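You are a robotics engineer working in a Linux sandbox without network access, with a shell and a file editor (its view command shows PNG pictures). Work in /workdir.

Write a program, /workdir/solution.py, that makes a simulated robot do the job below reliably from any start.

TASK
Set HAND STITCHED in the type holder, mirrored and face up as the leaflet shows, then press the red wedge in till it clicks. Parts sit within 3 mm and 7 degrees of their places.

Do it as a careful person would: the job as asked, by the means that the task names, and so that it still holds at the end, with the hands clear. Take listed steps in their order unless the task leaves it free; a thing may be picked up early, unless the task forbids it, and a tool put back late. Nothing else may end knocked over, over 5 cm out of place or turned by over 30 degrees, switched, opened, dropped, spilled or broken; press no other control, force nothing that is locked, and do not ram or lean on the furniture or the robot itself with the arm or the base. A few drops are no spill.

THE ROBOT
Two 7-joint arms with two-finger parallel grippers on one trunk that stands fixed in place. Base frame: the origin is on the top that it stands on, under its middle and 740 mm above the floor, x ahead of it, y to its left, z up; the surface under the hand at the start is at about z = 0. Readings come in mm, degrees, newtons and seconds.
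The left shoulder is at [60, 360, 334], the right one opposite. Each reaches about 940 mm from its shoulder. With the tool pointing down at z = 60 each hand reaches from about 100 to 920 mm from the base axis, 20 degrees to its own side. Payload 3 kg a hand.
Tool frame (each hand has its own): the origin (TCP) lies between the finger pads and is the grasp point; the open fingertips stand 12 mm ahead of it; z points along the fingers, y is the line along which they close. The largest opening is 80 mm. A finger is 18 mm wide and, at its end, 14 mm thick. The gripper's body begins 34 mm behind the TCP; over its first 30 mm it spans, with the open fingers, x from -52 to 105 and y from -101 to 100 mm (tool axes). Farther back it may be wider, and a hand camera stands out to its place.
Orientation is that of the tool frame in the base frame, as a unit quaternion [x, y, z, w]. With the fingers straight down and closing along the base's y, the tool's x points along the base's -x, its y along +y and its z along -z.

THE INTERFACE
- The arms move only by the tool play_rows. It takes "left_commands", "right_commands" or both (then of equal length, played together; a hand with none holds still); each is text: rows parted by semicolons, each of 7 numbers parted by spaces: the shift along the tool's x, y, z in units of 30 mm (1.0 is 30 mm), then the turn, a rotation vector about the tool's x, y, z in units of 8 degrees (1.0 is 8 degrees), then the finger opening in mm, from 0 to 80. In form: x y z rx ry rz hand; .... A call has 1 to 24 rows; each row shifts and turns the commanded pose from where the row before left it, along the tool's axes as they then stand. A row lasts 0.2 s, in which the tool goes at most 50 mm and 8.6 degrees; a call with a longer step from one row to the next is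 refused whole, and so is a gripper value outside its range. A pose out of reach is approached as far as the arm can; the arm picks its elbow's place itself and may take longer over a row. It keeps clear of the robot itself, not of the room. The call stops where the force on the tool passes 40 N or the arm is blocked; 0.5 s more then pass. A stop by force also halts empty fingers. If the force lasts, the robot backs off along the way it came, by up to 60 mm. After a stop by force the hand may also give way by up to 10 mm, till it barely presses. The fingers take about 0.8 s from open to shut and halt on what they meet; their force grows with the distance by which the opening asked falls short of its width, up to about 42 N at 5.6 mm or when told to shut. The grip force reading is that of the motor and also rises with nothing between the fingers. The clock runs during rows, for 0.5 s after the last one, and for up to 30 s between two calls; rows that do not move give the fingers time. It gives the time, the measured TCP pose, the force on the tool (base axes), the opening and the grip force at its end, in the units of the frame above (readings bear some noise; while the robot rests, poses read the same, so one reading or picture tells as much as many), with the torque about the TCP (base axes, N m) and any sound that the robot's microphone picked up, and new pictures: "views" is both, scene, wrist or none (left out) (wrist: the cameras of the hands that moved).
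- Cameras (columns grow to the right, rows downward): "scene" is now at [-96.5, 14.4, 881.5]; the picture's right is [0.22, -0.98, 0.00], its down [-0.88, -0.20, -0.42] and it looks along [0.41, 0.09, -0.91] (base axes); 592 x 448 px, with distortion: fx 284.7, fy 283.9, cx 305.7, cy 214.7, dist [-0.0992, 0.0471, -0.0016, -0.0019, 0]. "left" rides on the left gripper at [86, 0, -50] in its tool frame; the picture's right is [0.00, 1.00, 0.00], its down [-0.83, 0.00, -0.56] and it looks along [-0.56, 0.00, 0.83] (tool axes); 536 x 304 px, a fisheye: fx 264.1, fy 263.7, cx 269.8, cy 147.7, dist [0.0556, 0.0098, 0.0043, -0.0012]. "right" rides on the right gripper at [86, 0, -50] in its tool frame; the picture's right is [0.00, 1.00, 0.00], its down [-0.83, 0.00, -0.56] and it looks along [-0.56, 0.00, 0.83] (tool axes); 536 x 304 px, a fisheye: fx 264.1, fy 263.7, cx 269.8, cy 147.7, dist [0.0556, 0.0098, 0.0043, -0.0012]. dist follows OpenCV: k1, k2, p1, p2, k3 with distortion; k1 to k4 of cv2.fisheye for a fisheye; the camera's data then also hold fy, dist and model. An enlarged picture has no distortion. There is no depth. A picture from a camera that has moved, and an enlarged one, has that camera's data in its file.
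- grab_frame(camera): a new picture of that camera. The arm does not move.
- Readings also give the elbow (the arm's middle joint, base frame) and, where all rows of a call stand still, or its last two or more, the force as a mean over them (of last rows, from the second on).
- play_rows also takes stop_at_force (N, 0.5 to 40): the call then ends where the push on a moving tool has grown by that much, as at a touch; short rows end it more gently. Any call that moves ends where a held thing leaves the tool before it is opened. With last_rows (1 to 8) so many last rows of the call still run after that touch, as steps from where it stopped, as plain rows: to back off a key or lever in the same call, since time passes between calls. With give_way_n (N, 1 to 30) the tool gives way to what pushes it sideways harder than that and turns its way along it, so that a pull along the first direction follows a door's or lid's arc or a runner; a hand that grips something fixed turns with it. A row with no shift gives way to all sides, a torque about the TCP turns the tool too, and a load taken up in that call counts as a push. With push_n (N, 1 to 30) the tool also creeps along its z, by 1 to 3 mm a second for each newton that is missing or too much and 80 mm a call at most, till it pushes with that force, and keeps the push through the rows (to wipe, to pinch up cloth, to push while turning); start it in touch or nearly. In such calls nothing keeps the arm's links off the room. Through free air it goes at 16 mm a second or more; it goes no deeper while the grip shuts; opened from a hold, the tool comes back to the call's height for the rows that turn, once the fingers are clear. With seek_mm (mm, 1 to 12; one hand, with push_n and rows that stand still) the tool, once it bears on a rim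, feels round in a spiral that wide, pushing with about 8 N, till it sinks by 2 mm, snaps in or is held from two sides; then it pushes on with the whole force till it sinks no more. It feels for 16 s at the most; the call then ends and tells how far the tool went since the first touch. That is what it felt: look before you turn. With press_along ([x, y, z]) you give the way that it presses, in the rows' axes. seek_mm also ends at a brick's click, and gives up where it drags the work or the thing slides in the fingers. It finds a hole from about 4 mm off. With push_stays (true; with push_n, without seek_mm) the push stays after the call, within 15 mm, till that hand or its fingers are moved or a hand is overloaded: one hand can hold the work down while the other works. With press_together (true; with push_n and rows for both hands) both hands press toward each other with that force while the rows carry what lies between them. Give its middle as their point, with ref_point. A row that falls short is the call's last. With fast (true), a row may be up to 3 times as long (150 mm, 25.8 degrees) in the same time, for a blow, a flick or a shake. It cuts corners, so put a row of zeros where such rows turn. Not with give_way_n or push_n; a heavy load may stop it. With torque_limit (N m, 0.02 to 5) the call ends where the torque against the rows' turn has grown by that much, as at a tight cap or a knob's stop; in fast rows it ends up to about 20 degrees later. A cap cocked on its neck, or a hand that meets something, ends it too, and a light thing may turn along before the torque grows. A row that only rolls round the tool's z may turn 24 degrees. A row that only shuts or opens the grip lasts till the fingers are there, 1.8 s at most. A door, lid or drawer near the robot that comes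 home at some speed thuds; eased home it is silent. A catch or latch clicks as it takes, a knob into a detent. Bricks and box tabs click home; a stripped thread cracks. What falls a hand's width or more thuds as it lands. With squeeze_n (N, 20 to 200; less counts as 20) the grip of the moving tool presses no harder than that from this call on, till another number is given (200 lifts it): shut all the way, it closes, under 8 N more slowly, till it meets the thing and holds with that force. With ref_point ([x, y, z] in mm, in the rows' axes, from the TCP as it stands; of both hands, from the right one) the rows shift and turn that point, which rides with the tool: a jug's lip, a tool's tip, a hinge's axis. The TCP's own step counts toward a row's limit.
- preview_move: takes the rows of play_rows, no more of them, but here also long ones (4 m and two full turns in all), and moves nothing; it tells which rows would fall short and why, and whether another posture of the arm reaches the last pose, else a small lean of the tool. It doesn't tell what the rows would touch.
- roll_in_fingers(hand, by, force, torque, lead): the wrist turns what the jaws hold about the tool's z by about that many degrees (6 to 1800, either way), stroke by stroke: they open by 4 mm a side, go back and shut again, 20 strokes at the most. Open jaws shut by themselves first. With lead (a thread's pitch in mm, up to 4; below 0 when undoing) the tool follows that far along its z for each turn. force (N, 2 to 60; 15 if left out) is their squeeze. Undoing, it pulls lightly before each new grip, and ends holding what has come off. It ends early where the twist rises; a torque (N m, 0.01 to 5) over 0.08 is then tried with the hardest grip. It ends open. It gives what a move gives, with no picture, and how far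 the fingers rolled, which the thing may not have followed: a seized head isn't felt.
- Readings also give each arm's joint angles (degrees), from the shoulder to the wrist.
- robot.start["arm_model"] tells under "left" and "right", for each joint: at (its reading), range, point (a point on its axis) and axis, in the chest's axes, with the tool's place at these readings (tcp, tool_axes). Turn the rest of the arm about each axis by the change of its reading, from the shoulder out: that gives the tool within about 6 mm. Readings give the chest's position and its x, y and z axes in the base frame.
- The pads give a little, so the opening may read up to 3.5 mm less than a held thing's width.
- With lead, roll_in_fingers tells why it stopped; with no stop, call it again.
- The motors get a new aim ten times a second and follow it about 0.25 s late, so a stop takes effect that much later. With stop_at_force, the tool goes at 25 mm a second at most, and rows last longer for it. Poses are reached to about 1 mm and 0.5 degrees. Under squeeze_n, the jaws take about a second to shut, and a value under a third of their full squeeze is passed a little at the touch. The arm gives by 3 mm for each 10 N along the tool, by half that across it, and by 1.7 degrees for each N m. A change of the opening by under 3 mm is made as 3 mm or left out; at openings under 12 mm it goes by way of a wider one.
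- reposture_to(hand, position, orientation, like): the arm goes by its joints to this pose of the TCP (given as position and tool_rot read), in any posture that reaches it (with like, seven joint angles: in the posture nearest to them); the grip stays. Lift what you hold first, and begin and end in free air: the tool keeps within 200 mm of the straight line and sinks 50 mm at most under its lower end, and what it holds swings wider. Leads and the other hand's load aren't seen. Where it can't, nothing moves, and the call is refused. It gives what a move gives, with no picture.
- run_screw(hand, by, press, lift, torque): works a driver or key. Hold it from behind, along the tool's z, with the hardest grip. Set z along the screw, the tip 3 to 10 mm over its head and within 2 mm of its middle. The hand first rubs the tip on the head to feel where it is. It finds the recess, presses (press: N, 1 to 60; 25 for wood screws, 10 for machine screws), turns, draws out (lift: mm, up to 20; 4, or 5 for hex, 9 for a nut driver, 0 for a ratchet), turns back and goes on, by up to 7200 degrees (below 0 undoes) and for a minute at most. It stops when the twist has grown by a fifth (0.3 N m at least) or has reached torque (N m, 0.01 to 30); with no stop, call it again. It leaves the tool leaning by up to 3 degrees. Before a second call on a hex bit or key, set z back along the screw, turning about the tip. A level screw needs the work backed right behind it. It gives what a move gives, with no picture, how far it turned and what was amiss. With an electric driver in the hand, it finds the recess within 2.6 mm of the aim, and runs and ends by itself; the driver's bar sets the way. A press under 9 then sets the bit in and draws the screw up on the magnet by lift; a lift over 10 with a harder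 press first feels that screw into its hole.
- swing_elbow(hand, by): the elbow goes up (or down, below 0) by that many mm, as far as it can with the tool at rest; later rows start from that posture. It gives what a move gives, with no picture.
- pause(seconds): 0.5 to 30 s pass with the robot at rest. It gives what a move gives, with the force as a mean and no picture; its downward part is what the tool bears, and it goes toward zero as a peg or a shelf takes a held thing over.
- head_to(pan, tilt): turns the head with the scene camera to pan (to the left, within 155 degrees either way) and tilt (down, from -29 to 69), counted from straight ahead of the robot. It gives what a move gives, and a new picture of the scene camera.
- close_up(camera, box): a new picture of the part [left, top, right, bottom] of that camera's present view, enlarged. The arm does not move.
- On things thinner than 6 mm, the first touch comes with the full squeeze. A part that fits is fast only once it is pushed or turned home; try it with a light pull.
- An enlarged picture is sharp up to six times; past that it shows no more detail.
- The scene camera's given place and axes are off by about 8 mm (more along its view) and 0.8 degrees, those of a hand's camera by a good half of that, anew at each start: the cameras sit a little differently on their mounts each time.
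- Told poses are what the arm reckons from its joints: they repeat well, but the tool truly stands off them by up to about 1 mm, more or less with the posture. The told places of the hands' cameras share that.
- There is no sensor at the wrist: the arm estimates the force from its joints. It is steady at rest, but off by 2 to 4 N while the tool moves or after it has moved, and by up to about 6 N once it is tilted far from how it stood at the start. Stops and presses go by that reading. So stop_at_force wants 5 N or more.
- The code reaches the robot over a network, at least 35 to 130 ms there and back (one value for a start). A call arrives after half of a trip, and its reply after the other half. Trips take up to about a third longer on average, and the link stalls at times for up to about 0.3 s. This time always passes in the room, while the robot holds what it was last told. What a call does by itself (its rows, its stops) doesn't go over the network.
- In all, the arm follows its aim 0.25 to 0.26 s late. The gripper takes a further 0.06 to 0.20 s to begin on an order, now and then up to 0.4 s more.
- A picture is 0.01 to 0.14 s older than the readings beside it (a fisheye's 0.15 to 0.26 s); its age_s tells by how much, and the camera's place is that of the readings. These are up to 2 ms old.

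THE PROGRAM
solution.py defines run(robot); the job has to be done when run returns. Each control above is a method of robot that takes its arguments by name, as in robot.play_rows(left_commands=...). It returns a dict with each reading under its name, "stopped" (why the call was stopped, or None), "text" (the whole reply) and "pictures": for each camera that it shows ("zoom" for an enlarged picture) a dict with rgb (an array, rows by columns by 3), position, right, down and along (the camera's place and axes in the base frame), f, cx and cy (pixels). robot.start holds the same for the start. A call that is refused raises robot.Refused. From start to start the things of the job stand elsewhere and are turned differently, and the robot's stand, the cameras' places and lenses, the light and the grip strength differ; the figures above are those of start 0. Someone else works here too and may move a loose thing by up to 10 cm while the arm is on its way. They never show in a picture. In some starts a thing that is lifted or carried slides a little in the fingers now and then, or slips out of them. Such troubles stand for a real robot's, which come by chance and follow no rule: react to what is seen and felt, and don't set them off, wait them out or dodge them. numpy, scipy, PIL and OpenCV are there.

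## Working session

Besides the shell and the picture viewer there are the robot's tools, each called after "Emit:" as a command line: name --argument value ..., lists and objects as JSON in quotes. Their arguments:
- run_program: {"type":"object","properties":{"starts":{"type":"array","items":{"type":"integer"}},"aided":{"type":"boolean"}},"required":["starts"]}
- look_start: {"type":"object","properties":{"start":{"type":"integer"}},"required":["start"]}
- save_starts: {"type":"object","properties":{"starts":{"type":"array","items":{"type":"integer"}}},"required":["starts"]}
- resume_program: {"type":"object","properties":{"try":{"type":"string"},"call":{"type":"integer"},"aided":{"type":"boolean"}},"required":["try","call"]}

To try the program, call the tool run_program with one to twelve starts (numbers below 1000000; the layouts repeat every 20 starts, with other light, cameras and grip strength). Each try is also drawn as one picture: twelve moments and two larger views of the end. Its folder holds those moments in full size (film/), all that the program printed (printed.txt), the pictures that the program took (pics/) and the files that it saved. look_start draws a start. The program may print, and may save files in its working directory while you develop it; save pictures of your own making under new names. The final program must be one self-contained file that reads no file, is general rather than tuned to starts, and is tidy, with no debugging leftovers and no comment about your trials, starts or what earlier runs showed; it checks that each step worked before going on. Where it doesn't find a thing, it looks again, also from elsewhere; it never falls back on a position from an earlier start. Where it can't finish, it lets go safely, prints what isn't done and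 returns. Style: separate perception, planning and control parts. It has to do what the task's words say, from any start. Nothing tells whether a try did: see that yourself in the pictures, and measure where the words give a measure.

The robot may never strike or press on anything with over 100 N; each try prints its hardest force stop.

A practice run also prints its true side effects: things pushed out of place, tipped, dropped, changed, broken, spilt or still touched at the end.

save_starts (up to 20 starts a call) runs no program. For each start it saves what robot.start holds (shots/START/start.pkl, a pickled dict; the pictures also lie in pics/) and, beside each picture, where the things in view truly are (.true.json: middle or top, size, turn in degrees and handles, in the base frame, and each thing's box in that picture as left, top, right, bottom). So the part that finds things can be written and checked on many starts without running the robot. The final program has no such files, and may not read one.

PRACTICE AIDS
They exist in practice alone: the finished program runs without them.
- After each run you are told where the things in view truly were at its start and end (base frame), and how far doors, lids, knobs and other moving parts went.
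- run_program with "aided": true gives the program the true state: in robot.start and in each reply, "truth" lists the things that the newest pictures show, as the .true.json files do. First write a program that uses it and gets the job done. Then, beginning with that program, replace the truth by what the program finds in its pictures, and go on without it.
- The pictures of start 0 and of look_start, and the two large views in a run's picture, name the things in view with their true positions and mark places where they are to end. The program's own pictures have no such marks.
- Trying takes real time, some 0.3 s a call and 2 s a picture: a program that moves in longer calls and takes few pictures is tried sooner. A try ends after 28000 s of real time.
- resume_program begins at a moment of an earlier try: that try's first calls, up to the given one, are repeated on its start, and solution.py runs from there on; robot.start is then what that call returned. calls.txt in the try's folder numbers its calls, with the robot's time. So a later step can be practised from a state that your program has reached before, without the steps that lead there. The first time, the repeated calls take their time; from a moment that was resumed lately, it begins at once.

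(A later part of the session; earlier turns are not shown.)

```bash
cd /workdir && cat src/00_head.py src/05_things.py src/10_view.py src/20_edges.py src/22_fingers.py
```

```text
"""Sets HAND STITCHED in the type holder, mirrored and face up, and locks it with the wedge.

The file has five parts: geometry and object models, perception, planning, control and the job.
Lengths are in mm, angles in degrees and forces in newtons. A pose is a 4 x 4 matrix.
"""
import copy
from collections import Counter
from contextlib import suppress
from dataclasses import dataclass, field, replace
from functools import cached_property, lru_cache
from itertools import product

import cv2
import numpy as np
from scipy import ndimage
from scipy.spatial.transform import Rotation

# ======================================================================================
# Geometry
# ======================================================================================

HANDS = ("left", "right")
UP = np.array([0.0, 0.0, 1.0])


def pose(position=(0, 0, 0), axes=None):
    result = np.eye(4)
    result[:3, 3] = position
    if axes is not None:
        result[:3, :3] = axes
    return result


def shift(x=0.0, y=0.0, z=0.0):
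    return pose((x, y, z))


def turn(x=0.0, y=0.0, z=0.0):
    """The pose that turns by a rotation vector."""
    return pose(axes=Rotation.from_rotvec([x, y, z], degrees=True).as_matrix())


def inverse(frame):
    return pose(-frame[:3, :3].T @ frame[:3, 3], frame[:3, :3].T)


def apply(frame, points):
    return np.asarray(points, float) @ frame[:3, :3].T + frame[:3, 3]


def nudged(frame, step):
    """The frame moved along and about its own axes by six numbers."""
    return frame @ shift(*step[:3]) @ turn(*step[3:])


def difference(first, second):
    """The six numbers that nudge the first frame into the second."""
    between = inverse(first) @ second
    spin = Rotation.from_matrix(between[:3, :3]).as_rotvec(degrees=True)
    return np.concatenate([between[:3, 3], spin])


def at_height(frame, z):
    return shift(z=z - frame[2, 3]) @ frame


def wrap(angle, middle=0.0):
    return (angle - middle + 180.0) % 360.0 - 180.0 + middle


def heading(frame):
    """The turn about the vertical, read from the y axis, which stays level in a leaning tool."""
    return float(np.degrees(np.arctan2(-frame[0, 1], frame[1, 1])))


def upright(tool):
    """The tool at the same place and heading, without its lean."""
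    return tool_pose(tool[:3, 3], heading(tool))


def tool_pose(position, yaw, lean=0.0):
    """A tool that points down; a positive lean lifts the camera's side and steepens its view."""
    return shift(*position) @ turn(z=yaw) @ turn(y=180.0 + lean)


def grid(*axes):
    return np.stack(np.meshgrid(*axes, indexing="ij"), -1).astype(float)


def best_scored(options):
    """Of pairs of a score and a thing, the thing with the highest score; None if there are none."""
    return max(options, key=lambda option: option[0], default=(0, None))[1]


def unit(vectors):
    return vectors / np.maximum(np.linalg.norm(vectors, axis=-1, keepdims=True), 1e-9)


# ======================================================================================
# Models of the things
# ======================================================================================

SPACER, WEDGE, UNREAD = "_", "#", "?"
LINE = "_HAND_STITCHED_"[::-1] + WEDGE  # as set from the holder's plain end to its marked end

# The holder's parts as half length, half width and top; its x axis points to the marked end.
PLATE = (127.3, 28.0, 16.0)
RIM_OUTSIDE = (113.4, 14.35, 25.0)
RIM_INSIDE = (108.4, 9.45, 25.0)
SLOT = (107.0, 8.2, 16.0)
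MARK = shift(99.0, -21.0)
WEDGE_PLACE = 99.3
TRAY_HALF, TRAY_FLOOR, TRAY_RIM = 90.0, 5.0, 10.0
BASKET_RIM = 70.0
LEAFLET_HALF, LEAFLET_SLOPE, LEAFLET_TOP = 210.0, 1.9, 275.0  # it leans back, beyond the work
RELIEF = 1.5  # how far a letter stands out of its type


def along_segments(segments, spacing, inset=0.0):
    """Points at about that spacing on each segment, with the segment's direction."""
    points, directions = [], []
    for first, last in np.asarray(segments, float):
        length = np.linalg.norm(last - first)
        count = max(1, round((length - 2 * inset) / spacing))
        steps = inset + (np.arange(count) + 0.5) * (length - 2 * inset) / count
        points.append(first + np.outer(steps / length, last - first))
        directions.append(np.tile((last - first) / length, (count, 1)))
    return np.vstack(points), np.vstack(directions)


def loop(corners):
    return list(zip(corners, np.roll(corners, -1, axis=0)))


def rectangle(half_x, half_y, z):
    return np.array([[-half_x, -half_y, z], [half_x, -half_y, z], [half_x, half_y, z], [-half_x, half_y, z]])


def arc(x, y, half_x, half_y, first, last):
    angles = np.radians(np.linspace(first, last, 13))
    return list(zip(x + half_x * np.cos(angles), y + half_y * np.sin(angles)))


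# The middle lines of the letters' strokes, as they print.
STROKES = {
    "A": [[(-4.5, -6), (-0.4, 6), (0.4, 6), (4.5, -6)], [(-3, -2.3), (3, -2.3)]],
    "C": [arc(0, 0, 4.3, 5.1, 35, 325)],
    "D": [[(0, -5), (-4.1, -5), (-4.1, 5), *arc(-0.3, 0, 4.4, 5, 90, -90)]],
    "E": [[(3.8, 5), (-3.8, 5), (-3.8, -5), (4, -5)], [(-3.8, 0), (3.3, 0)]],
    "H": [[(-3.9, -6), (-3.9, 6)], [(3.9, -6), (3.9, 6)], [(-3.9, 0), (3.9, 0)]],
    "I": [[(0, -6), (0, 6)]],
    "L": [[(-3.4, 6), (-3.4, -5), (3.8, -5)]],
    "N": [[(-4, -6), (-4, 6), (-3.4, 6), (3.4, -6), (4, -6), (4, 6)]],
    "P": [[(-3.7, -6), (-3.7, 5), *arc(0.6, 2.1, 3.1, 2.9, 90, -90), (-3.7, -0.8)]],
    "S": [[*arc(0, 2.6, 3.6, 2.5, 15, 260), *arc(0.1, -2.5, 3.9, 2.6, 80, -168)]],
    "T": [[(-4.4, 5), (4.4, 5)], [(0, 5), (0, -6)]],
}


@dataclass(frozen=True)
class Shape:
    """A block with a tapered foot. Its origin is its middle; z points to its face."""

    metal: str
    size: tuple
    taper: tuple = (1.7, 0.8)  # height and inset
    knob: tuple = (0.0, 0.0)  # height and radius

    @property
    def half(self):
        return np.array(self.size) / 2

    @cached_property
    def rings(self):
        """The corners at the face, at the top of the taper and at the sole."""
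        (x, y, z), (height, inset) = self.half, self.taper
        return rectangle(x, y, z), rectangle(x, y, height - z), rectangle(x - inset, y - inset, -z)

    @cached_property
    def parts(self):
        """The corners of each convex part."""
        height, radius = self.knob
        knob = [[(x, y, self.half[2] + rise) for x, y in arc(0, 0, reach, reach, 0, 360)]
                for rise, reach in ((0, radius), (height - 1.5, radius), (height, radius - 1.5))]
        return [np.vstack(self.rings)] + [np.vstack(knob)] * (height > 0)

    @cached_property
    def corners(self):
        letter = [rectangle(3.0, 5.0, self.half[2] + RELIEF)] * (self.metal == "brass")
        return np.vstack(self.parts + letter)

    @cached_property
    def edges(self):
        """Points on the block's edges, their directions, and the normals of the two faces beside each."""
        face, waist, sole = self.rings
        sides = np.array([[0, -1, 0], [1, 0, 0], [0, 1, 0], [-1, 0, 0]])
        slopes = unit(sides - UP * self.taper[1] / self.taper[0])
        ends = [*loop(face), *loop(waist), *loop(sole), *zip(face, waist), *zip(waist, sole)]
        faces = [*zip(sides, [UP] * 4), *zip(sides, slopes), *zip(slopes, [-UP] * 4),
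                 *zip(sides, np.roll(sides, 1, 0)), *zip(slopes, np.roll(slopes, 1, 0))]
        parts = [along_segments([pair], 1.2, 0.5) for pair in ends]
        normals = np.repeat(faces, [len(points) for points, _ in parts], axis=0)
        return *(np.vstack(part) for part in zip(*parts)), normals


SHAPES = {letter: Shape("brass", (9 if letter == "I" else 14, 15.8, 21.5)) for letter in (*STROKES, UNREAD)}
SHAPES[SPACER] = Shape("steel", (11, 15.8, 19.8))
SHAPES[WEDGE] = Shape("red", (16, 16, 22), (4.0, 2.2), (6.0, 6.8))
SYMMETRY = {"H": 2, "I": 2, "N": 2, SPACER: 2, WEDGE: 4}  # equal turns about the piece's z


@dataclass(eq=False)
class Piece:
    kind: str
    pose: np.ndarray
    match: float = 1.0

    @property
    def shape(self):
        return SHAPES[self.kind]

    @property
    def place(self):
        return self.pose[:3, 3]

    @property
    def upright(self):
        return bool(self.pose[2, 2] > 0.98)

    @property
    def flat(self):
        """Whether one of its faces is level."""
        return bool(np.abs(self.pose[2, :3]).max() > 0.98)

    @property
    def corners(self):
        return apply(self.pose, self.shape.corners)

    @property
    def foot(self):
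        return self.corners[:, 2].min()

    @property
    def box(self):
        return self.pose, self.shape.corners.min(0), self.shape.corners.max(0)

    def moved(self, step):
        """The piece shifted, and turned about its middle, in the outer frame's axes."""
        return Piece(self.kind, shift(*self.place) @ step @ shift(*-self.place) @ self.pose, self.match)

    def seen_from(self, frame):
        return Piece(self.kind, inverse(frame) @ self.pose, self.match)

    def carried_by(self, frame):
        return Piece(self.kind, frame @ self.pose, self.match)

    def resting(self, level):
        """The piece raised or lowered so that it rests on that level."""
        return self.moved(shift(z=level - self.foot))

    def twins(self):
        """The poses in which the piece looks the same."""
        return [self.pose @ turn(z=angle) for angle in range(0, 360, 360 // SYMMETRY.get(self.kind, 1))]


def holder_boxes(holder):
    """The plate and the four walls of the slot, each as (pose, low corner, high corner)."""
    (x, y, z), (inner_x, inner_y, _) = RIM_OUTSIDE, RIM_INSIDE
    walls = [((-x, inner_y, 0), (x, y, z)), ((inner_x, -y, 0), (x, y, z))]
    plate = (holder, (-PLATE[0], -PLATE[1], 0), (*PLATE[:2], PLATE[2] - 1.0))
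    return [plate] + [(side, *wall) for side in (holder, holder @ turn(z=180)) for wall in walls]


def line_piece(index):
    """A piece of the line in the holder's frame, when the line is pushed up to the plain end."""
    widths = [SHAPES[kind].size[0] for kind in LINE]
    x = WEDGE_PLACE if LINE[index] == WEDGE else sum(widths[:index]) + widths[index] / 2 - SLOT[0]
    return Piece(LINE[index], shift(x)).resting(SLOT[2])


# ======================================================================================
# Perception: cameras
# ======================================================================================

CAMERA_AXES = unit(np.array([[0.0, 1.0, 0.0], [-0.827, 0.0, -0.562], [-0.562, 0.0, 0.827]])).T
NOMINAL_MOUNT = pose((86.0, 0.0, -50.0), CAMERA_AXES)


class View:
    """One picture of a hand's camera, with the tool's pose and opening when it was taken."""

    def __init__(self, picture, tool, opening, mount=NOMINAL_MOUNT):
        self.rgb = np.asarray(picture["rgb"])
        self.focal = np.array([picture["f"], picture.get("fy", picture["f"])], float)
        self.centre = np.array([picture["cx"], picture["cy"]], float)
        self.bend = np.asarray(picture["dist"]) if picture.get("model") == "fisheye" else None
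        self.tool, self.opening, self.mount = tool, opening, mount
        self.size = np.array(self.rgb.shape[1::-1])

    def placed(self, tool, mount):
        """The same picture, as taken from another pose."""
        twin = copy.copy(self)
        twin.tool, twin.mount = tool, mount
        return twin

    @cached_property
    def tones(self):
        """The picture with its exposure levelled and its shadows lifted."""
        rgb = self.rgb.astype(np.float32)
        return np.sqrt((rgb + 4.0) / np.float32(np.percentile(rgb[::4, ::4], 80) + 4.0))

    @cached_property
    def hues(self):
        """Per pixel: the logs of red over green, of blue over green, and of the brightness."""
        logs = np.log(cv2.GaussianBlur(self.rgb.astype(np.float32), (0, 0), 0.8) + 6.0)
        return np.dstack([logs[..., 0] - logs[..., 1], logs[..., 2] - logs[..., 1], logs[..., 1]])

    @cached_property
    def grain(self):
        """The direction of the edge at each pixel, as a doubled angle that is short on weak edges."""
        smooth = cv2.GaussianBlur(self.tones, (0, 0), 1.2)
        across, down = (cv2.Sobel(smooth, cv2.CV_32F, *order, scale=0.125) for order in ((1, 0), (0, 1)))
        xx, xy, yy = (across**2).sum(2), (across * down).sum(2), (down**2).sum(2)
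        return np.dstack([yy - xx, -2 * xy]) / (xx + yy + np.float32(0.02**2))[..., None]

    @property
    def camera(self):
        return self.tool @ self.mount

    def project(self, points, camera=None):
        local = apply(inverse(self.camera if camera is None else camera), points)
        flat = local[..., :2] / np.maximum(local[..., 2:], 1e-3)
        if self.bend is not None:
            radius = np.linalg.norm(flat, axis=-1, keepdims=True) + 1e-12
            angle = np.arctan(radius)
            flat = flat * angle * np.polyval([*self.bend[::-1], 1.0], angle**2) / radius
        return flat * self.focal + self.centre

    def shows(self, points):
        pixels = self.project(points)
        return ((pixels > 4) & (pixels < self.size - 5)).all(-1)

    def scale(self, points):
        """Pixels per mm at these points."""
        return self.focal[0] / np.maximum(apply(inverse(self.camera), points)[..., 2], 1.0)

    def on_level(self, pixels, z):
        """Where the rays through these pixels meet the level plane at height z."""
        flat = (np.asarray(pixels, float) - self.centre) / self.focal
        if self.bend is not None:
            radius = np.linalg.norm(flat, axis=-1, keepdims=True) + 1e-12
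            angle = radius
            for _ in range(8):
                angle = radius / np.polyval([*self.bend[::-1], 1.0], angle**2)
            flat = flat * np.tan(angle) / radius
        rays = np.concatenate([flat, np.ones_like(flat[..., :1])], -1) @ self.camera[:3, :3].T
        eye = self.camera[:3, 3]
        return eye + rays * (z - eye[2]) / np.minimum(rays[..., 2:], -1e-3)


# ======================================================================================
# Perception: fitting the edges of a model to a picture
# ======================================================================================


def hidden(eye, points, boxes):
    """Which points lie behind one of the boxes, each given as (pose, low corner, high corner)."""
    result = np.zeros(np.shape(points)[:-1], bool)
    for frame, low, high in boxes:
        into = inverse(frame)
        origin = apply(into, eye)
        rays = apply(into, points) - origin + 1e-9
        near, far = (np.asarray(low) - origin) / rays, (np.asarray(high) - origin) / rays
        enter, leave = np.minimum(near, far).max(-1), np.maximum(near, far).min(-1)
        result |= (enter < leave) & (enter < 0.995) & (leave > 0)
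    return result


def finger_boxes(tool, opening, margin=0.0):
    """The two fingers, each as its pad's end and its wider root."""
    boxes, inner = [], opening / 2
    for side in (tool, tool @ turn(z=180)):
        boxes.append((side, (-9 - margin, inner - margin, -9 - margin), (9 + margin, inner + 14 + margin, 12 + margin)))
        boxes.append((side, (-11 - margin, inner + 5, -20), (11 + margin, inner + 23 + margin, -7)))
        boxes.append((side, (-11 - margin, inner + 5, -40), (11 + margin, inner + 28 + margin, -20)))
    return boxes


def in_sight(view, points, boxes=()):
    own = [*finger_boxes(view.tool, view.opening, 0.8), (view.tool, (-40, -110, -100), (24, 110, -30))]
    return view.shows(points) & ~hidden(view.camera[:3, 3], points, [*own, *boxes])


def sample(image, pixels):
    flat = np.asarray(pixels, np.float32).reshape(len(pixels), -1, 2)
    values = cv2.remap(image, flat[..., 0], flat[..., 1], cv2.INTER_LINEAR, borderMode=cv2.BORDER_REPLICATE)
    return values.reshape(*np.shape(pixels)[:-1], *image.shape[2:])


def doubled(tangents):
    """Directions in a picture as doubled angles, which do not tell forward from backward."""
    across, down = unit(tangents).T
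    return np.stack([across**2 - down**2, 2 * across * down], 1)


def edge_support(view, points, directions, offsets, blur):
    """How much picture edge lies under the model's edges, for each offset of the whole model."""
    wanted = doubled(view.project(points + 0.1 * directions) - view.project(points))
    grain = cv2.GaussianBlur(view.grain, (0, 0), blur * view.scale(points.mean(0)))
    return (sample(grain, view.project(points + offsets[:, None])) * wanted).sum((1, 2))


def nearest_edges(view, points, directions, reach):
    """Searches across each projected model edge, within reach (mm), for an edge in the picture.

    Returns the places found, the normals, the pixels per mm, and weights from 0 (no edge) to 1.
    """
    pixels = view.project(points)
    tangents = unit(view.project(points + 0.1 * directions) - pixels)
    normals = tangents[:, ::-1] * [1, -1]
    scale = view.scale(points)
    span = max(2.5, reach * np.median(scale))
    steps = np.arange(-np.ceil(span) - 2, np.ceil(span) + 2.1, 0.5)
    grid = (pixels[:, None, None] + steps[:, None, None] * normals[:, None, None]
            + np.linspace(-2.5, 2.5, 5)[:, None] * tangents[:, None, None])
    profiles = sample(view.tones, grid).mean(2)
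    slopes = np.linalg.norm(ndimage.gaussian_filter1d(profiles, 1.6, axis=1, order=1, mode="nearest"), axis=2) * 2
    is_peak = (slopes >= np.roll(slopes, 1, 1)) & (slopes > np.roll(slopes, -1, 1)) & (np.abs(steps) <= span)
    merit = is_peak * np.sqrt(slopes) * np.exp(-(steps / span) ** 2)
    best, index = np.clip(merit.argmax(1), 1, len(steps) - 2), np.arange(len(points))
    before, peak, after = (slopes[index, best + offset] for offset in (-1, 0, 1))
    offsets = steps[best] + 0.25 * (before - after) / np.minimum(before - 2 * peak + after, -1e-9)
    weights = (merit.max(1) > 0) * np.clip(peak / 0.012 - 0.4, 0, 1)
    return pixels + np.where(weights > 0, offsets, 0)[:, None] * normals, normals, scale, weights


def fit_edges(sightings, arrange, spread, reaches):
    """Finds the numbers that bring model edges onto picture edges.

    sightings: (view, model points, model directions) each. arrange(numbers) gives the model's pose
    and the camera's pose for each. spread: how far each number is expected to lie from zero.
    Returns the numbers and, for each sighting, how well each of its points is matched (0 to 1).
    """
    numbers = np.zeros(len(spread))
    for reach in reaches:
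        found = []
        for (view, points, directions), (model, camera) in zip(sightings, arrange(numbers)):
            seen = view.camera @ inverse(camera) @ model
            found.append(nearest_edges(view, apply(seen, points), directions @ seen[:3, :3].T, reach))

        def misses(values):
            return [((view.project(apply(model, points), camera) - pixels) * normals).sum(1)
                    for (view, points, _), (model, camera), (pixels, normals, _, _)
                    in zip(sightings, arrange(values), found)]

        scale, weights = (np.concatenate([part[item] for part in found]) for item in (2, 3))
        tolerance = np.maximum(0.6, 0.3 * reach * scale)
        for _ in range(3):
            miss = np.concatenate(misses(numbers))
            slope = np.array([(np.concatenate(misses(numbers + step)) - miss) / 1e-3
                              for step in 1e-3 * np.eye(len(numbers))]).T
            trust = weights / (tolerance**2 + miss**2)
            normal = slope.T @ (slope * trust[:, None]) + np.diag(1.0 / np.square(spread))
            numbers = numbers - np.linalg.solve(normal, slope.T @ (trust * miss) + numbers / np.square(spread))
    return numbers, [weights * np.exp(-(miss / np.maximum(1.2, 0.3 * scale)) ** 2)
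                     for miss, (_, _, scale, weights) in zip(misses(numbers), found)]


# Edges of a finger in the tool's frame, with y counted from the pad's face.
FINGER_EDGES = np.array([
    [[7.44, 9.45, 9.60], [7.63, 9.33, -4.83]], [[8.15, 8.81, -4.60], [8.00, -0.54, -4.42]],
    [[8.87, 7.96, -4.66], [-8.80, 7.98, -4.64]], [[7.02, 12.02, 11.53], [5.73, 1.05, 12.31]],
    [[7.38, 14.33, 9.10], [7.51, 14.33, -4.85]], [[7.60, 15.70, -4.70], [8.42, 19.85, -12.20]],
    [[-10.46, 8.20, -4.90], [-10.76, 10.38, -8.71]], [[-9.05, -0.56, -4.57], [-9.28, 5.99, -4.63]],
])
FINGER_BOXES = ([85, 184, 205, 304], [335, 184, 455, 304])


def fit_mount(views):
    """Where the camera truly sits on the hand, from a close-up of each open finger; failing that, its nominal place."""
    outward = FINGER_EDGES + [0.0, 40.0, 0.0]
    models = [along_segments(outward * [1, side, 1], 1.2, 0.8) for side in (-1, 1)]
    offsets = grid(np.arange(-13.5, 14, 1.5), np.arange(-13.5, 14, 1.5), np.arange(-28, 29, 2.0)).reshape(-1, 3)
    offsets = offsets @ CAMERA_AXES.T
    views = [view.placed(np.eye(4), NOMINAL_MOUNT) for view in views]
    support = sum(edge_support(view, *model, -offsets, 0.6) for view, model in zip(views, models))
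    rough = shift(*offsets[support.argmax()]) @ NOMINAL_MOUNT
    sightings = []
    for view, (points, directions) in zip(views, models):
        view = view.placed(np.eye(4), rough)
        shown = view.shows(points)
        sightings.append((view, points[shown], directions[shown]))
    step, matches = fit_edges(sightings, lambda step: [(np.eye(4), nudged(rough, step))] * 2,
                              (5, 5, 5, 0.4, 0.4, 0.4), (1.5, 1.0, 0.5, 0.4))
    return nudged(rough, step) if min(match.sum() for match in matches) > 25 else NOMINAL_MOUNT
```

```bash
cd /workdir && cat src/24_holder.py src/28_pieces.py src/29_fallen.py src/30_checks.py
```

```text
# ======================================================================================
# Perception: the table, the trays and the holder
# ======================================================================================

CELL = 3.0
TABLE = grid(np.arange(90.0, 661.0, CELL), np.arange(-560.0, 701.0, CELL), [0.0])[:, :, 0]


def table_hues(views, level):
    """The hues over the table in each view, counted from the view's median; nan where hidden."""
    points, layers = TABLE + UP * level, []
    for view in views:
        hues, shown = sample(view.hues, view.project(points)), in_sight(view, points)
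        layers.append(np.where(shown[..., None], hues - np.median(hues[shown], axis=0), np.nan))
    return np.array(layers)


def blend(layers, unseen):
    counts = np.isfinite(layers).sum(0)
    return np.where(counts > 0, np.nansum(layers, 0) / np.maximum(counts, 1), unseen).astype(np.float32)


def contrast(values, inside, outside):
    weights = inside / inside.sum() - outside / outside.sum()
    return cv2.filter2D(values, -1, weights.astype(np.float32), borderType=cv2.BORDER_REPLICATE)


def turned_cells(yaw, reach=156.0):
    steps = np.arange(-reach, reach + 1.0, CELL)
    return np.moveaxis(apply(turn(z=-yaw), grid(steps, steps, [0.0])[:, :, 0]), -1, 0)[:2]


def spot_trays(views):
    """The poses of up to two trays: wooden squares that are paler than the table on all four sides."""
    hues = table_hues(views, TRAY_RIM)
    wooden = np.clip((0.32 - (hues[..., 1] - hues[..., 0])) / 0.12, 0, 1)
    pale = blend(np.clip(0.3 * hues[..., 2] - hues[..., 0], -0.2, 0.3) * wooden - 0.06 * (1 - wooden), 0.0)
    yaws, scores = np.arange(0, 90, 2.5), []
    for yaw in yaws:
        x, y = turned_cells(yaw)
        sides = []
        for out, along in ((x, y), (-x, y), (y, x), (-y, x)):
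            band = (np.abs(along) < TRAY_HALF - 5) & (np.abs(out - TRAY_HALF) < 14)
            sides.append(contrast(pale, band & (out < TRAY_HALF), band & (out > TRAY_HALF)))
        scores.append(0.7 * np.min(sides, 0) + 0.3 * np.mean(sides, 0))
    scores, trays = np.array(scores), []
    while len(trays) < 2 and scores.max() > 0.05:
        yaw, *cell = np.unravel_index(scores.argmax(), scores.shape)
        trays.append(shift(*TABLE[tuple(cell)]) @ turn(z=yaws[yaw]))
        scores[:, np.linalg.norm(TABLE - trays[-1][:3, 3], axis=2) < 1.9 * TRAY_HALF] = 0
    return trays


def spot_holder(views):
    """The rough pose of the holder: a blue-grey bar with wood on all sides and a red mark, or None."""
    hues = table_hues(views, PLATE[2])
    blue = blend(np.clip((hues[..., 1] - hues[..., 0]) / 0.5 - 0.4, 0, 1), 0.3)
    best, holder = 0.35, None
    for yaw in range(0, 180, 3):
        x, y = np.abs(turned_cells(yaw))
        plate = (x < PLATE[0]) & (y < PLATE[1])
        score = contrast(blue, plate & ((y > 12) | (x > 110)), (x < PLATE[0] + 24) & (y < PLATE[1] + 24) & ~plate)
        if score.max() > best:
            best, holder = score.max(), shift(*TABLE.reshape(-1, 3)[score.argmax()]) @ turn(z=yaw)
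    if holder is None:
        return None
    redness = mark_redness(views, holder)
    return None if abs(redness) < 0.15 else holder @ turn(z=180 * (redness < 0))


def spot_leaflet(views):
    """The pose of the leaflet's foot: a long, pale edge with wood before it and beside it."""
    hues = table_hues(views, 0.0)
    pale = blend(np.clip(hues[..., 1] - hues[..., 0], 0.0, 0.6) + 0.5 * np.clip(hues[..., 2], -0.5, 0.5), 0.15)
    options = []
    for yaw in np.arange(-20.0, 21.0, 2.0):
        x, y = turned_cells(yaw, LEAFLET_HALF + 42.0)
        sheet, foot, before = np.abs(y) < LEAFLET_HALF, np.abs(x - 6) < 6, np.abs(x + 6) < 6
        ends = foot & (np.abs(np.abs(y) - LEAFLET_HALF) < 24)
        score = 0.7 * contrast(pale, foot & sheet, before & sheet) + 0.3 * contrast(pale, ends & sheet, ends & ~sheet)
        score[TABLE[..., 0] < 450.0] = 0.0
        options.append((score.max(), shift(*TABLE.reshape(-1, 3)[score.argmax()]) @ turn(z=yaw)))
    return best_scored(options)


def within(frame, points, half_x, half_y):
    local = np.abs(apply(inverse(frame), points))
    return (local[..., 0] < half_x) & (local[..., 1] < half_y)


def clutter_heights(views, holder, trays):
    """A guess at the height of whatever else covers the table, cell by cell.

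    Besides the leaflet there are yellow things, which are limp and low, and pale baskets of cloth.
    """
    work = within(holder, TABLE, PLATE[0] + 12, PLATE[1] + 12)
    for tray in trays:
        work |= within(tray, TABLE, TRAY_HALF + 6, TRAY_HALF + 6)

    def patches(strength):
        mask = (blend(np.clip(strength, 0, 1), 0.0) > 0.85) & ~work
        mask = cv2.morphologyEx(mask.astype(np.uint8), cv2.MORPH_CLOSE, np.ones((3, 3)))
        labels, count = ndimage.label(cv2.morphologyEx(mask, cv2.MORPH_OPEN, np.ones((9, 9))))
        return [labels == label for label in range(1, count + 1) if np.sum(labels == label) > 200]

    low, high = table_hues(views, 0.0), table_hues(views, BASKET_RIM)
    layers = [np.zeros(work.shape), *(50.0 * patch for patch in patches(low[..., 1] / -0.25))]
    for patch in patches((high[..., 1] - high[..., 0]) / 0.25 * (TABLE[..., 0] < 440.0)):
        if np.median(TABLE[patch][:, 0]) < 400.0:
            inward = CELL * ndimage.distance_transform_edt(patch)
            layers.append(patch * (BASKET_RIM + np.clip(0.5 * inward - 15.0, 0.0, 35.0)))
    behind, aside, _ = np.moveaxis(apply(inverse(spot_leaflet(views)), TABLE), -1, 0)
    layers.append(np.clip(LEAFLET_SLOPE * (behind + 6.0), 0.0, LEAFLET_TOP) * (np.abs(aside) < LEAFLET_HALF + 8.0))
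    return np.max(layers, axis=0).astype(np.float32)


def holder_edges(eye):
    """Points and directions on the holder's edges that show from the eye, in the holder's frame."""
    plate, outside, inside = (rectangle(*size) for size in (PLATE, RIM_OUTSIDE, RIM_INSIDE))
    segments = [*loop(plate), *loop(outside), *loop(inside), *loop(apply(MARK, rectangle(8.0, 5.0, 16.4)))]
    segments += [*loop(plate * [1, 1, 0])]
    parts = [along_segments([ends], 4.0 if np.ptp(np.array(ends)[:, 0]) > 30 else 1.5, 1.0) for ends in segments]
    points, directions = (np.vstack(part) for part in zip(*parts))
    solids = [(np.eye(4), (-x + 0.1, -y + 0.1, 0.1), (x - 0.1, y - 0.1, z - 0.1)) for x, y, z in (PLATE, RIM_OUTSIDE)]
    shown = ~hidden(eye, points, solids)
    return points[shown], directions[shown]


def fit_holder(views, guess, search, boxes=()):
    """The holder's pose near a guess, from its edges, and the share of them that was found."""
    models = []
    for view in views:
        points, directions = holder_edges(apply(inverse(guess), view.camera[:3, 3]))
        shown = in_sight(view, apply(guess, points), boxes)
        if shown.sum() > 20:
            models.append((view, points[shown], directions[shown]))
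    if not models:
        return guess, 0.0
    middle = shift(np.vstack([points for _, points, _ in models])[:, 0].mean())
    ends_seen = sum(np.sum(np.abs(directions[:, 1]) > 0.9) for _, _, directions in models) > 25
    steps = np.arange(-search, search + 0.1, 1.0)
    offsets = grid(steps if ends_seen else [0.0], steps, [0.0]).reshape(-1, 3) @ guess[:3, :3].T
    best = (-np.inf, guess)
    for yaw in np.arange(-0.4 * search, 0.41 * search, 0.6):
        frame = guess @ middle @ turn(z=yaw) @ inverse(middle)
        support = sum(edge_support(view, apply(frame, points), directions @ frame[:3, :3].T, offsets, 0.5)
                      for view, points, directions in models)
        best = max(best, (support.max(), shift(*offsets[support.argmax()]) @ frame), key=lambda pair: pair[0])

    def moved(step):
        return best[1] @ shift(step[0], step[1]) @ turn(z=step[2])

    step, matches = fit_edges(models, lambda step: [(moved(step), view.camera) for view, _, _ in models],
                              (3.0 if ends_seen else 0.01, 3.0, 1.0), (1.5, 1.0, 0.8))
    return moved(step), float(np.concatenate(matches).mean())


def mark_redness(views, holder):
    """How much redder the mark's place is than the like place at the other end."""
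    patch = apply(MARK, grid(np.arange(-6, 7, 2), np.arange(-4, 2, 1.5), [16.4]).reshape(-1, 3))
    ends = np.array([apply(holder, patch), apply(holder @ turn(z=180), patch)])
    red = []
    for view in views:
        red.append(np.where(in_sight(view, ends), sample(view.hues, view.project(ends))[..., 0], np.nan))
    red = np.moveaxis(red, 1, 0).reshape(2, -1)
    levels = [np.nanpercentile(end, 75) if np.isfinite(end).any() else 0.2 for end in red]
    return levels[0] - levels[1]


# ======================================================================================
# Perception: the pieces
# ======================================================================================

PIXEL = 0.5  # mm per pixel of a piece's close map
FACE_MARGIN = (1.2, 0.8)  # left out round a face, where other things may show
GLYPH_YAWS = tuple(np.arange(0.0, 360.0, 7.5))
LYING = (turn(y=90), turn(y=90) @ turn(z=90))
FACE_DOWN = turn(x=180)
KINDS = {"brass": (UNREAD, "I"), "steel": (SPACER,), "red": (WEDGE,)}  # the blocks that differ in shape


def square_map(reach, pixel):
    steps = np.arange(-reach, reach + pixel / 2, pixel)
    return grid(steps, steps, [0.0])[:, :, 0]


def metal_maps(view, points):
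    """How much each point looks like brass, steel and red paint; nan where it is hidden."""
    hues = sample(view.hues, view.project(points))
    shown = in_sight(view, points)
    red, blue = hues[..., 0], hues[..., 1]
    wooden = shown & (red - blue > 0.2)
    ground_red, ground_blue = np.median(hues[wooden], axis=0)[:2] if wooden.sum() > 50 else (0.25, -0.3)
    warmth = (red - blue) / (ground_red - ground_blue)
    maps = {
        "brass": np.clip((ground_blue - blue - 0.12) / 0.15, 0, 1) * (red < 0.75),
        "steel": np.clip((0.72 - warmth) / 0.3, 0, 1),
        "red": np.clip((red + blue - 0.25) / 0.3, 0, 1) * (red > 0.45),
    }
    return {metal: np.where(shown, values, np.nan).astype(np.float32) for metal, values in maps.items()}


def glyph(letter):
    """The mirrored letter on its type's face, at 10 pixels per mm round pixel (120, 120)."""
    canvas = np.zeros((241, 241), np.float32)
    cv2.polylines(canvas, [np.int32(np.multiply(line, [-10, 10]) + 120) for line in STROKES[letter]], False, 1.0, 23)
    canvas[:60] = canvas[181:] = 0
    return canvas


def glyph_edges(letter, eye):
    """Points and directions on the outline that the raised letter shows to an eye, in its type's frame."""
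    outlines, _ = cv2.findContours(np.uint8(glyph(letter)), cv2.RETR_LIST, cv2.CHAIN_APPROX_NONE)
    face = SHAPES[letter].half[2]
    rings = [np.insert((outline[::14, 0] - 120) / 10, 2, face, axis=1) for outline in outlines]
    points, directions = along_segments([pair for ring in rings for pair in loop(ring)], 2.0)
    far_side = (np.cross(UP, directions) * (eye - points)).sum(1) < 0
    return points + RELIEF * np.outer(far_side, UP), directions


@lru_cache(maxsize=None)
def glyph_bank(letters, yaws):
    """Each mirrored letter at each yaw, as a zero-mean unit pattern, and the mask of its type's face."""
    patterns, masks = [], []
    for letter in letters:
        canvas = cv2.GaussianBlur(glyph(letter), (0, 0), 5)
        for yaw in yaws:
            local = apply(turn(z=-yaw), square_map(10.0, PIXEL))[..., :2]
            mask = (np.abs(local) < SHAPES[letter].half[:2] - FACE_MARGIN).all(-1).ravel()
            values = sample(canvas, local * 10 + 120).ravel()
            patterns.append(unit(mask * (values - values[mask].mean())))
            masks.append(mask)
    return np.float32(patterns), np.float32(masks)


def read_face(view, piece, reach, letters, yaws):
    """The type whose letter shows best near a standing piece, with the correlation as its match."""
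    patterns, masks = glyph_bank(letters, yaws)
    points = apply(piece.pose, square_map(10.0 + reach, PIXEL) + UP * (piece.shape.half[2] + 0.7 * RELIEF))
    shades = cv2.GaussianBlur(sample(view.tones, view.project(points))[..., 1], (0, 0), 0.6)
    windows = np.lib.stride_tricks.sliding_window_view(shades - shades.mean(), (41, 41)).reshape(-1, 41 * 41)
    spread = windows**2 @ masks.T - (windows @ masks.T) ** 2 / masks.sum(1)
    scores = windows @ patterns.T / np.sqrt(spread + 0.2)
    spot, pattern = np.unravel_index(scores.argmax(), scores.shape)
    letter, yaw = divmod(pattern, len(yaws))
    step = shift(*square_map(reach, PIXEL).reshape(-1, 3)[spot]) @ turn(z=yaws[yaw])
    return Piece(letters[letter], piece.pose @ step, float(scores.max()))


def silhouette(piece, eye, middle, reach, pixel):
    """The part of a level map that the piece's own colour covers; steel sides only mirror the ground."""
    parts = [apply(piece.pose, part) for part in piece.shape.parts]
    if piece.shape.metal == "steel":
        parts = [parts[0][parts[0][:, 2] > parts[0][:, 2].max() - 1.9]]
    mask = np.zeros((round(2 * reach / pixel) + 1,) * 2, np.uint8)
    for part in parts:
        flat = eye + (part - eye) * (middle[2] - eye[2]) / (part[:, 2:] - eye[2])
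        corners = np.int32(((flat - middle)[:, 1::-1] + reach) / pixel * 16)
        cv2.fillConvexPoly(mask, cv2.convexHull(corners), 1, shift=4)
    return mask.astype(np.float32)


def by_outline(view, metal, middle, level):
    """For each way in which a piece of that metal can rest, the pose whose outline suits best."""
    colour = metal_maps(view, middle + square_map(38.0, PIXEL))[metal]
    if metal == "brass":
        colour = np.maximum(colour, ndimage.grey_closing(np.nan_to_num(colour), size=(9, 9)))
    colour = np.nan_to_num(colour - 0.5)
    found = []
    for kind in KINDS[metal]:
        for rest in (np.eye(4), *LYING[:1 if kind == WEDGE else 2], FACE_DOWN):
            options = []
            for yaw in range(0, 360 if kind == WEDGE and rest is LYING[0] else 180, 10):
                piece = Piece(kind, shift(*middle) @ turn(z=yaw) @ rest).resting(level)
                mask = silhouette(piece, view.camera[:3, 3], middle, 28.0, PIXEL)
                gain = cv2.matchTemplate(colour, mask, cv2.TM_CCORR)
                step = square_map(10.0, PIXEL).reshape(-1, 3)[gain.argmax()]
                step *= (view.camera[2, 3] - piece.place[2]) / (view.camera[2, 3] - middle[2])
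                options.append((gain.max() * PIXEL**2, Piece(kind, shift(*step) @ piece.pose, gain.max() / mask.sum())))
            found.append(max(options, key=lambda option: option[0]))
    return found


def shown_edges(view, piece, boxes):
    points, directions, normals = piece.shape.edges
    eye = apply(inverse(piece.pose), view.camera[:3, 3])
    toward = unit(eye - points)
    facing = (normals * toward[:, None]).sum(2) > 0.05
    faint = facing.all(1) & ((normals[:, 0] * normals[:, 1]).sum(1) > 0.7) & (piece.shape.metal != "steel")
    shown = facing.any(1) & ~faint & in_sight(view, apply(piece.pose, points), boxes)
    height, radius = piece.shape.knob
    if piece.kind in STROKES:
        height, radius = RELIEF, 6.0
    if height:
        raised = (piece.pose @ shift(z=piece.shape.half[2]), (-radius, -radius, 0), (radius, radius, height))
        shown &= ~hidden(view.camera[:3, 3], apply(piece.pose, points), [raised])
    if piece.kind in STROKES and toward[0, 2] > 0.15:
        letter, strokes = glyph_edges(piece.kind, eye)
        points, directions = np.vstack([points, letter]), np.vstack([directions, strokes])
        shown = np.concatenate([shown, in_sight(view, apply(piece.pose, letter), boxes)])
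    return points[shown], directions[shown]


def fit_resting(view, piece, boxes=()):
    """The piece, moved on its level to where its edges are seen, with the share of them found."""
    points, directions = shown_edges(view, piece, boxes)
    if len(points) < 25:
        return Piece(piece.kind, piece.pose, 0.0)

    def moved(step):
        return piece.moved(shift(step[0], step[1]) @ turn(z=step[2])).pose

    step, (matches,) = fit_edges([(view, points, directions)], lambda step: [(moved(step), view.camera)],
                                 (1.5, 1.5, 6.0), (1.6, 1.0, 0.6))
    return Piece(piece.kind, moved(step), float(matches.mean()))


def identify(view, metal, middle, level, boxes):
    """The piece resting on that level that best suits a patch of that metal's colour, or None."""
    outlines = by_outline(view, metal, middle, level)
    top = max(gain for gain, _ in outlines)
    if top < 35.0:
        return None
    if metal == "brass":
        stand = best_scored((gain, piece) for gain, piece in outlines if piece.upright)
        read = read_face(view, stand, 6.0, "".join(STROKES), GLYPH_YAWS)
        found = fit_resting(view, read, boxes)
        if read.match > 0.66 and found.match > 0.45:
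            return found
    fits = []
    for gain, piece in outlines:
        if gain > 0.75 * top and piece.match > 0.25 and not (metal == "brass" and piece.upright):
            fit = fit_resting(view, piece, boxes)
            fits.append((fit.match + 1.5 * gain / top + 0.04 * fit.upright, fit))
    return best_scored(fits)


def find_pieces(view, around, reach, bench):
    """The pieces, not yet known to the bench, that a view shows within reach of a point."""
    middle, eye = np.array([*around[:2], 14.0]), view.camera[:3, 3]
    points = middle + square_map(reach + 30.0, 1.0)
    on_plate = eye + (points - eye) * (PLATE[2] - eye[2]) / (middle[2] - eye[2])
    alike = {"brass": False, "red": within(bench.holder @ MARK, on_plate, 10.0, 7.0),
             "steel": within(bench.holder, on_plate, PLATE[0] + 5.0, PLATE[1] + 5.0)}
    pieces, covered = [], np.zeros(points.shape[:2], np.float32)

    def cover(piece):
        mask = silhouette(piece, eye, middle, reach + 30.0, 1.0)
        np.maximum(covered, cv2.dilate(mask, np.ones((5, 5))), out=covered)

    for piece in bench.row + bench.loose:
        cover(piece)
    for metal, colour in sorted(metal_maps(view, points).items()):
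        colour = np.nan_to_num(colour) * (1 - covered) * (1 - alike[metal])
        labels, _ = ndimage.label(ndimage.binary_opening(colour > 0.5, iterations=2))
        colour[ndimage.binary_dilation((np.bincount(labels.ravel()) > 2600)[labels] & (labels > 0), iterations=6)] = 0
        tried = np.linalg.norm(points - middle, axis=2) > reach * 1.42
        for _ in range(40):
            strength = cv2.GaussianBlur(colour * (1 - covered), (0, 0), 4.0) * ~tried
            if strength.max() < 0.3:
                break
            spot = points.reshape(-1, 3)[strength.argmax()]
            tried |= np.linalg.norm(points - spot, axis=2) < 10.0
            level, boxes = bench.level_at(spot), bench.boxes() + [other.box for other in pieces]
            piece = None if level is None else identify(view, metal, spot, level, boxes)
            if piece is None or not in_sight(view, piece.corners).all():
                continue
            if not bench.is_free(piece.place):
                piece = Piece(KINDS[metal][0], shift(*spot), min(piece.match, 0.5)).resting(level)
            if all(np.linalg.norm(piece.place - other.place) > 8.0 for other in pieces):
                pieces.append(piece)
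                cover(piece)
    return pieces


# ======================================================================================
# Perception: a fallen piece, in any pose, from close views from several sides
# ======================================================================================

CUBE = 21  # half the side of a piece's edge pattern, in cells of 1 mm
ROAM = 18  # how far from the given point a fallen piece is sought


@lru_cache(maxsize=None)
def attitudes():
    """Evenly spread turns of a block, leaving out those that give the same outline."""
    turns = Rotation.random(20000, random_state=0).as_matrix()
    return turns[(turns[:, 2, 2] > 0) & (turns[:, 2, 1] > 0)]


def attitude_support(view, shape, middle, offsets, boxes):
    """How much picture edge lies under a block's edges, for each attitude and each offset from the middle."""
    centre, scale = view.project(middle), view.scale(middle)
    span = CUBE + 2 * ROAM
    pixels = centre + scale * square_map(span, 1.0)[..., :2]
    grain = sample(cv2.GaussianBlur(view.grain, (0, 0), 0.6 * scale), pixels)
    grain[hidden(view.camera[:3, 3], view.on_level(pixels, middle[2] + 5.0), boxes)] = 0.0
    points, directions, normals = (part[::2] for part in shape.edges)
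    eyes = (view.camera[:3, 3] - middle) @ attitudes()
    shown = (np.einsum("pfk,ak->apf", normals, unit(eyes)) > 0.1).any(2)
    ends = [view.project(middle + end @ attitudes().transpose(0, 2, 1)) for end in (points, points + 0.1 * directions)]
    cells = np.clip(np.round((ends[0] - centre) / scale).astype(int) + CUBE, 0, 2 * CUBE)
    patterns = np.zeros((len(eyes), 2 * CUBE + 1, 2 * CUBE + 1, 2), np.float32)
    patterns[np.nonzero(shown)[0], cells[shown][:, 0], cells[shown][:, 1]] = doubled((ends[1] - ends[0])[shown])
    windows = np.lib.stride_tricks.sliding_window_view(grain, patterns.shape[1:])[:, :, 0]
    steps = np.round((view.project(middle + offsets) - centre) / scale).astype(int)
    used, index = np.unique(np.clip(steps + 2 * ROAM, 0, 4 * ROAM), axis=0, return_inverse=True)
    support = patterns.reshape(len(eyes), -1) @ windows[used[:, 0], used[:, 1]].reshape(len(used), -1).T
    return support[:, index.ravel()]


def fit_free(views, piece, boxes):
    """The piece, moved in any way to where its edges are seen, with the share of them found."""
    for reaches in ((2.0, 1.3), (0.9, 0.6)):
        sightings = [(view, *shown_edges(view, piece, boxes)) for view in views]
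        if min(len(points) for _, points, _ in sightings) < 10:
            return Piece(piece.kind, piece.pose, 0.0)

        def arrange(step):
            cameras = [view.camera @ shift(*slip) for view, slip in zip(views, step[6:].reshape(-1, 2))]
            return [(nudged(piece.pose, step[:6]), camera) for camera in cameras]

        step, matches = fit_edges(sightings, arrange, (3.0,) * 3 + (10.0,) * 3 + (0.4,) * 2 * len(views), reaches)
        piece = Piece(piece.kind, nudged(piece.pose, step[:6]), float(np.concatenate(matches).mean()))
    return piece


def locate(views, metal, middle, bench):
    """The piece of that metal near a point, other than the known ones, or None."""
    steps = np.arange(-ROAM, ROAM + 0.1, 1.5)
    offsets = grid(steps, steps, steps).reshape(-1, 3)
    offsets = offsets[(np.linalg.norm(offsets[:, :2], axis=1) <= ROAM) & bench.is_free(middle + offsets)]
    boxes, fits = bench.boxes(), []
    for kind in KINDS[metal] if len(offsets) else ():
        support = sum(attitude_support(view, SHAPES[kind], middle, offsets, boxes) for view in views)
        best, scores = support.argmax(1), support.max(1)
        for _ in range(4):
            axes, offset = attitudes()[scores.argmax()], offsets[best[scores.argmax()]]
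            found = fit_free(views, Piece(kind, pose(middle + offset, axes)), boxes)
            fits += [found, fit_free(views, Piece(kind, found.pose @ FACE_DOWN), boxes)]
            scores[np.abs((attitudes() * axes).sum(1)).min(1) > 0.95] = -np.inf
    fits = [fit for fit in fits if fit.match > 0.7 and bench.is_free(fit.place)]
    found = best_scored((fit.match - 0.12 * (fit.kind == "I"), fit) for fit in fits)
    if found and metal == "brass" and abs(found.pose[2, 2]) > 0.9:
        stand = found if found.pose[2, 2] > 0 else Piece(found.kind, found.pose @ FACE_DOWN)
        reads = [read_face(view, stand, 1.5, "".join(STROKES), (0.0, 180.0)) for view in views]
        read = max(reads, key=lambda read: read.match)
        return read if read.match > 0.66 else found
    return found
# ======================================================================================
# Perception: checking a piece where it is expected
# ======================================================================================


def find_again(view, piece, boxes):
    """A loose piece as a close view shows it, within a few mm of where it is expected; or None."""
    if piece.kind in STROKES and piece.upright:
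        read = read_face(view, piece, 6.0, piece.kind, (-7.5, 0.0, 7.5))
        found = fit_resting(view, read, boxes)
        return found if read.match > 0.55 and found.match > 0.5 else None
    fits, offsets = [], square_map(4.5, 0.5).reshape(-1, 3)
    for guess in [piece] + [Piece(SPACER, piece.pose @ FACE_DOWN)] * (piece.kind == SPACER and piece.upright):
        points, directions = shown_edges(view, guess, boxes)
        if len(points):
            support = edge_support(view, apply(guess.pose, points), directions @ guess.pose[:3, :3].T, offsets, 0.4)
            fits.append(fit_resting(view, guess.moved(shift(*offsets[support.argmax()])), boxes))
    return best_scored((fit.match + 0.05 * fit.upright, fit) for fit in fits if fit.match > 0.5)


def fit_held(view, held, play):
    """The piece between the fingers, in the tool's frame; it may have slid by about play (mm)."""
    view = view.placed(np.eye(4), view.mount)
    points, directions = shown_edges(view, held, ())
    if len(points) < 25:
        return Piece(held.kind, held.pose, 0.0)
    steps = np.arange(-2 * play, 2 * play + 0.1, 0.5)
    offsets = grid(steps, [0.0], steps).reshape(-1, 3)
    options = []
    for pitch in np.arange(-6 * play, 6 * play + 0.1, 3.0):
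        frame = held.moved(turn(y=pitch)).pose
        support = edge_support(view, apply(frame, points), directions @ frame[:3, :3].T, offsets, 0.25)
        support -= 0.3 * (offsets**2).sum(1) / play**2 + 0.03 * (pitch / play) ** 2
        options.append((support.max(), shift(*offsets[support.argmax()]) @ frame))
    rough = Piece(held.kind, best_scored(options))
    points, directions = shown_edges(view, rough, ())

    def moved(step):
        return rough.moved(shift(*step[:3]) @ turn(y=step[3])).pose

    step, (matches,) = fit_edges([(view, points, directions)], lambda step: [(moved(step), view.camera)],
                                 (0.5, 0.3, 0.5, 2.0), (0.9, 0.5))
    return Piece(held.kind, moved(step), float(matches.mean()))


def rim_likeness(view, holder, piece):
    """Whether a piece's top, in hue or in brightness, is like the holder's blue plate (0) or its steel rim (1)."""
    looks, height = [], piece.corners[:, 2].max()
    for ys, z in ((range(-5, 6, 2), height), ((-24, -22, 22, 24), PLATE[2]), ((-12, 12), RIM_OUTSIDE[2])):
        points = grid(piece.place[0] + np.linspace(-1.0, 3.5, 6), ys, [z]).reshape(-1, 3)
        red, blue, light = sample(view.hues, view.project(apply(holder, points))).T
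        looks.append([np.median(red - blue), np.median(light)])
    top, plate, rim = np.array(looks)
    return ((top - plate) / np.maximum(rim - plate, [0.06, 0.4])).max()


def find_set(view, holder, index):
    """The piece at that place of the line, in the holder's frame, or None."""
    nominal = line_piece(index)
    piece = nominal.carried_by(holder)
    if piece.shape.metal == "brass":
        found = read_face(view, piece, 5.0, piece.kind, (0.0,)).seen_from(holder)
        return found if found.match > 0.55 and abs(found.place[1]) < 2.0 else None
    x, y, z = piece.shape.half
    points, directions = along_segments([[(end, -y, z), (end, y, z)] for end in (-x, x)], 1.0, 1.0)
    steps = np.arange(-4.0 if index else -2.0, 6.1, 0.25)
    support = edge_support(view, apply(piece.pose, points), directions @ holder[:3, :3].T,
                           np.outer(steps, holder[:3, 0]), 0.3) / len(points) - 0.015 * steps**2
    found = Piece(piece.kind, nominal.pose @ shift(steps[support.argmax()]), support.max())
    if piece.kind == SPACER:
        shown = rim_likeness(view, holder, nominal) > 0.45
    else:
        knob = apply(holder @ found.pose, square_map(3.0, 1.0) + UP * piece.shape.corners[:, 2].max())
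        shown = np.median(sample(view.hues, view.project(knob))[..., 0]) > 0.4
    return found if shown and found.match > 0.3 else None
```

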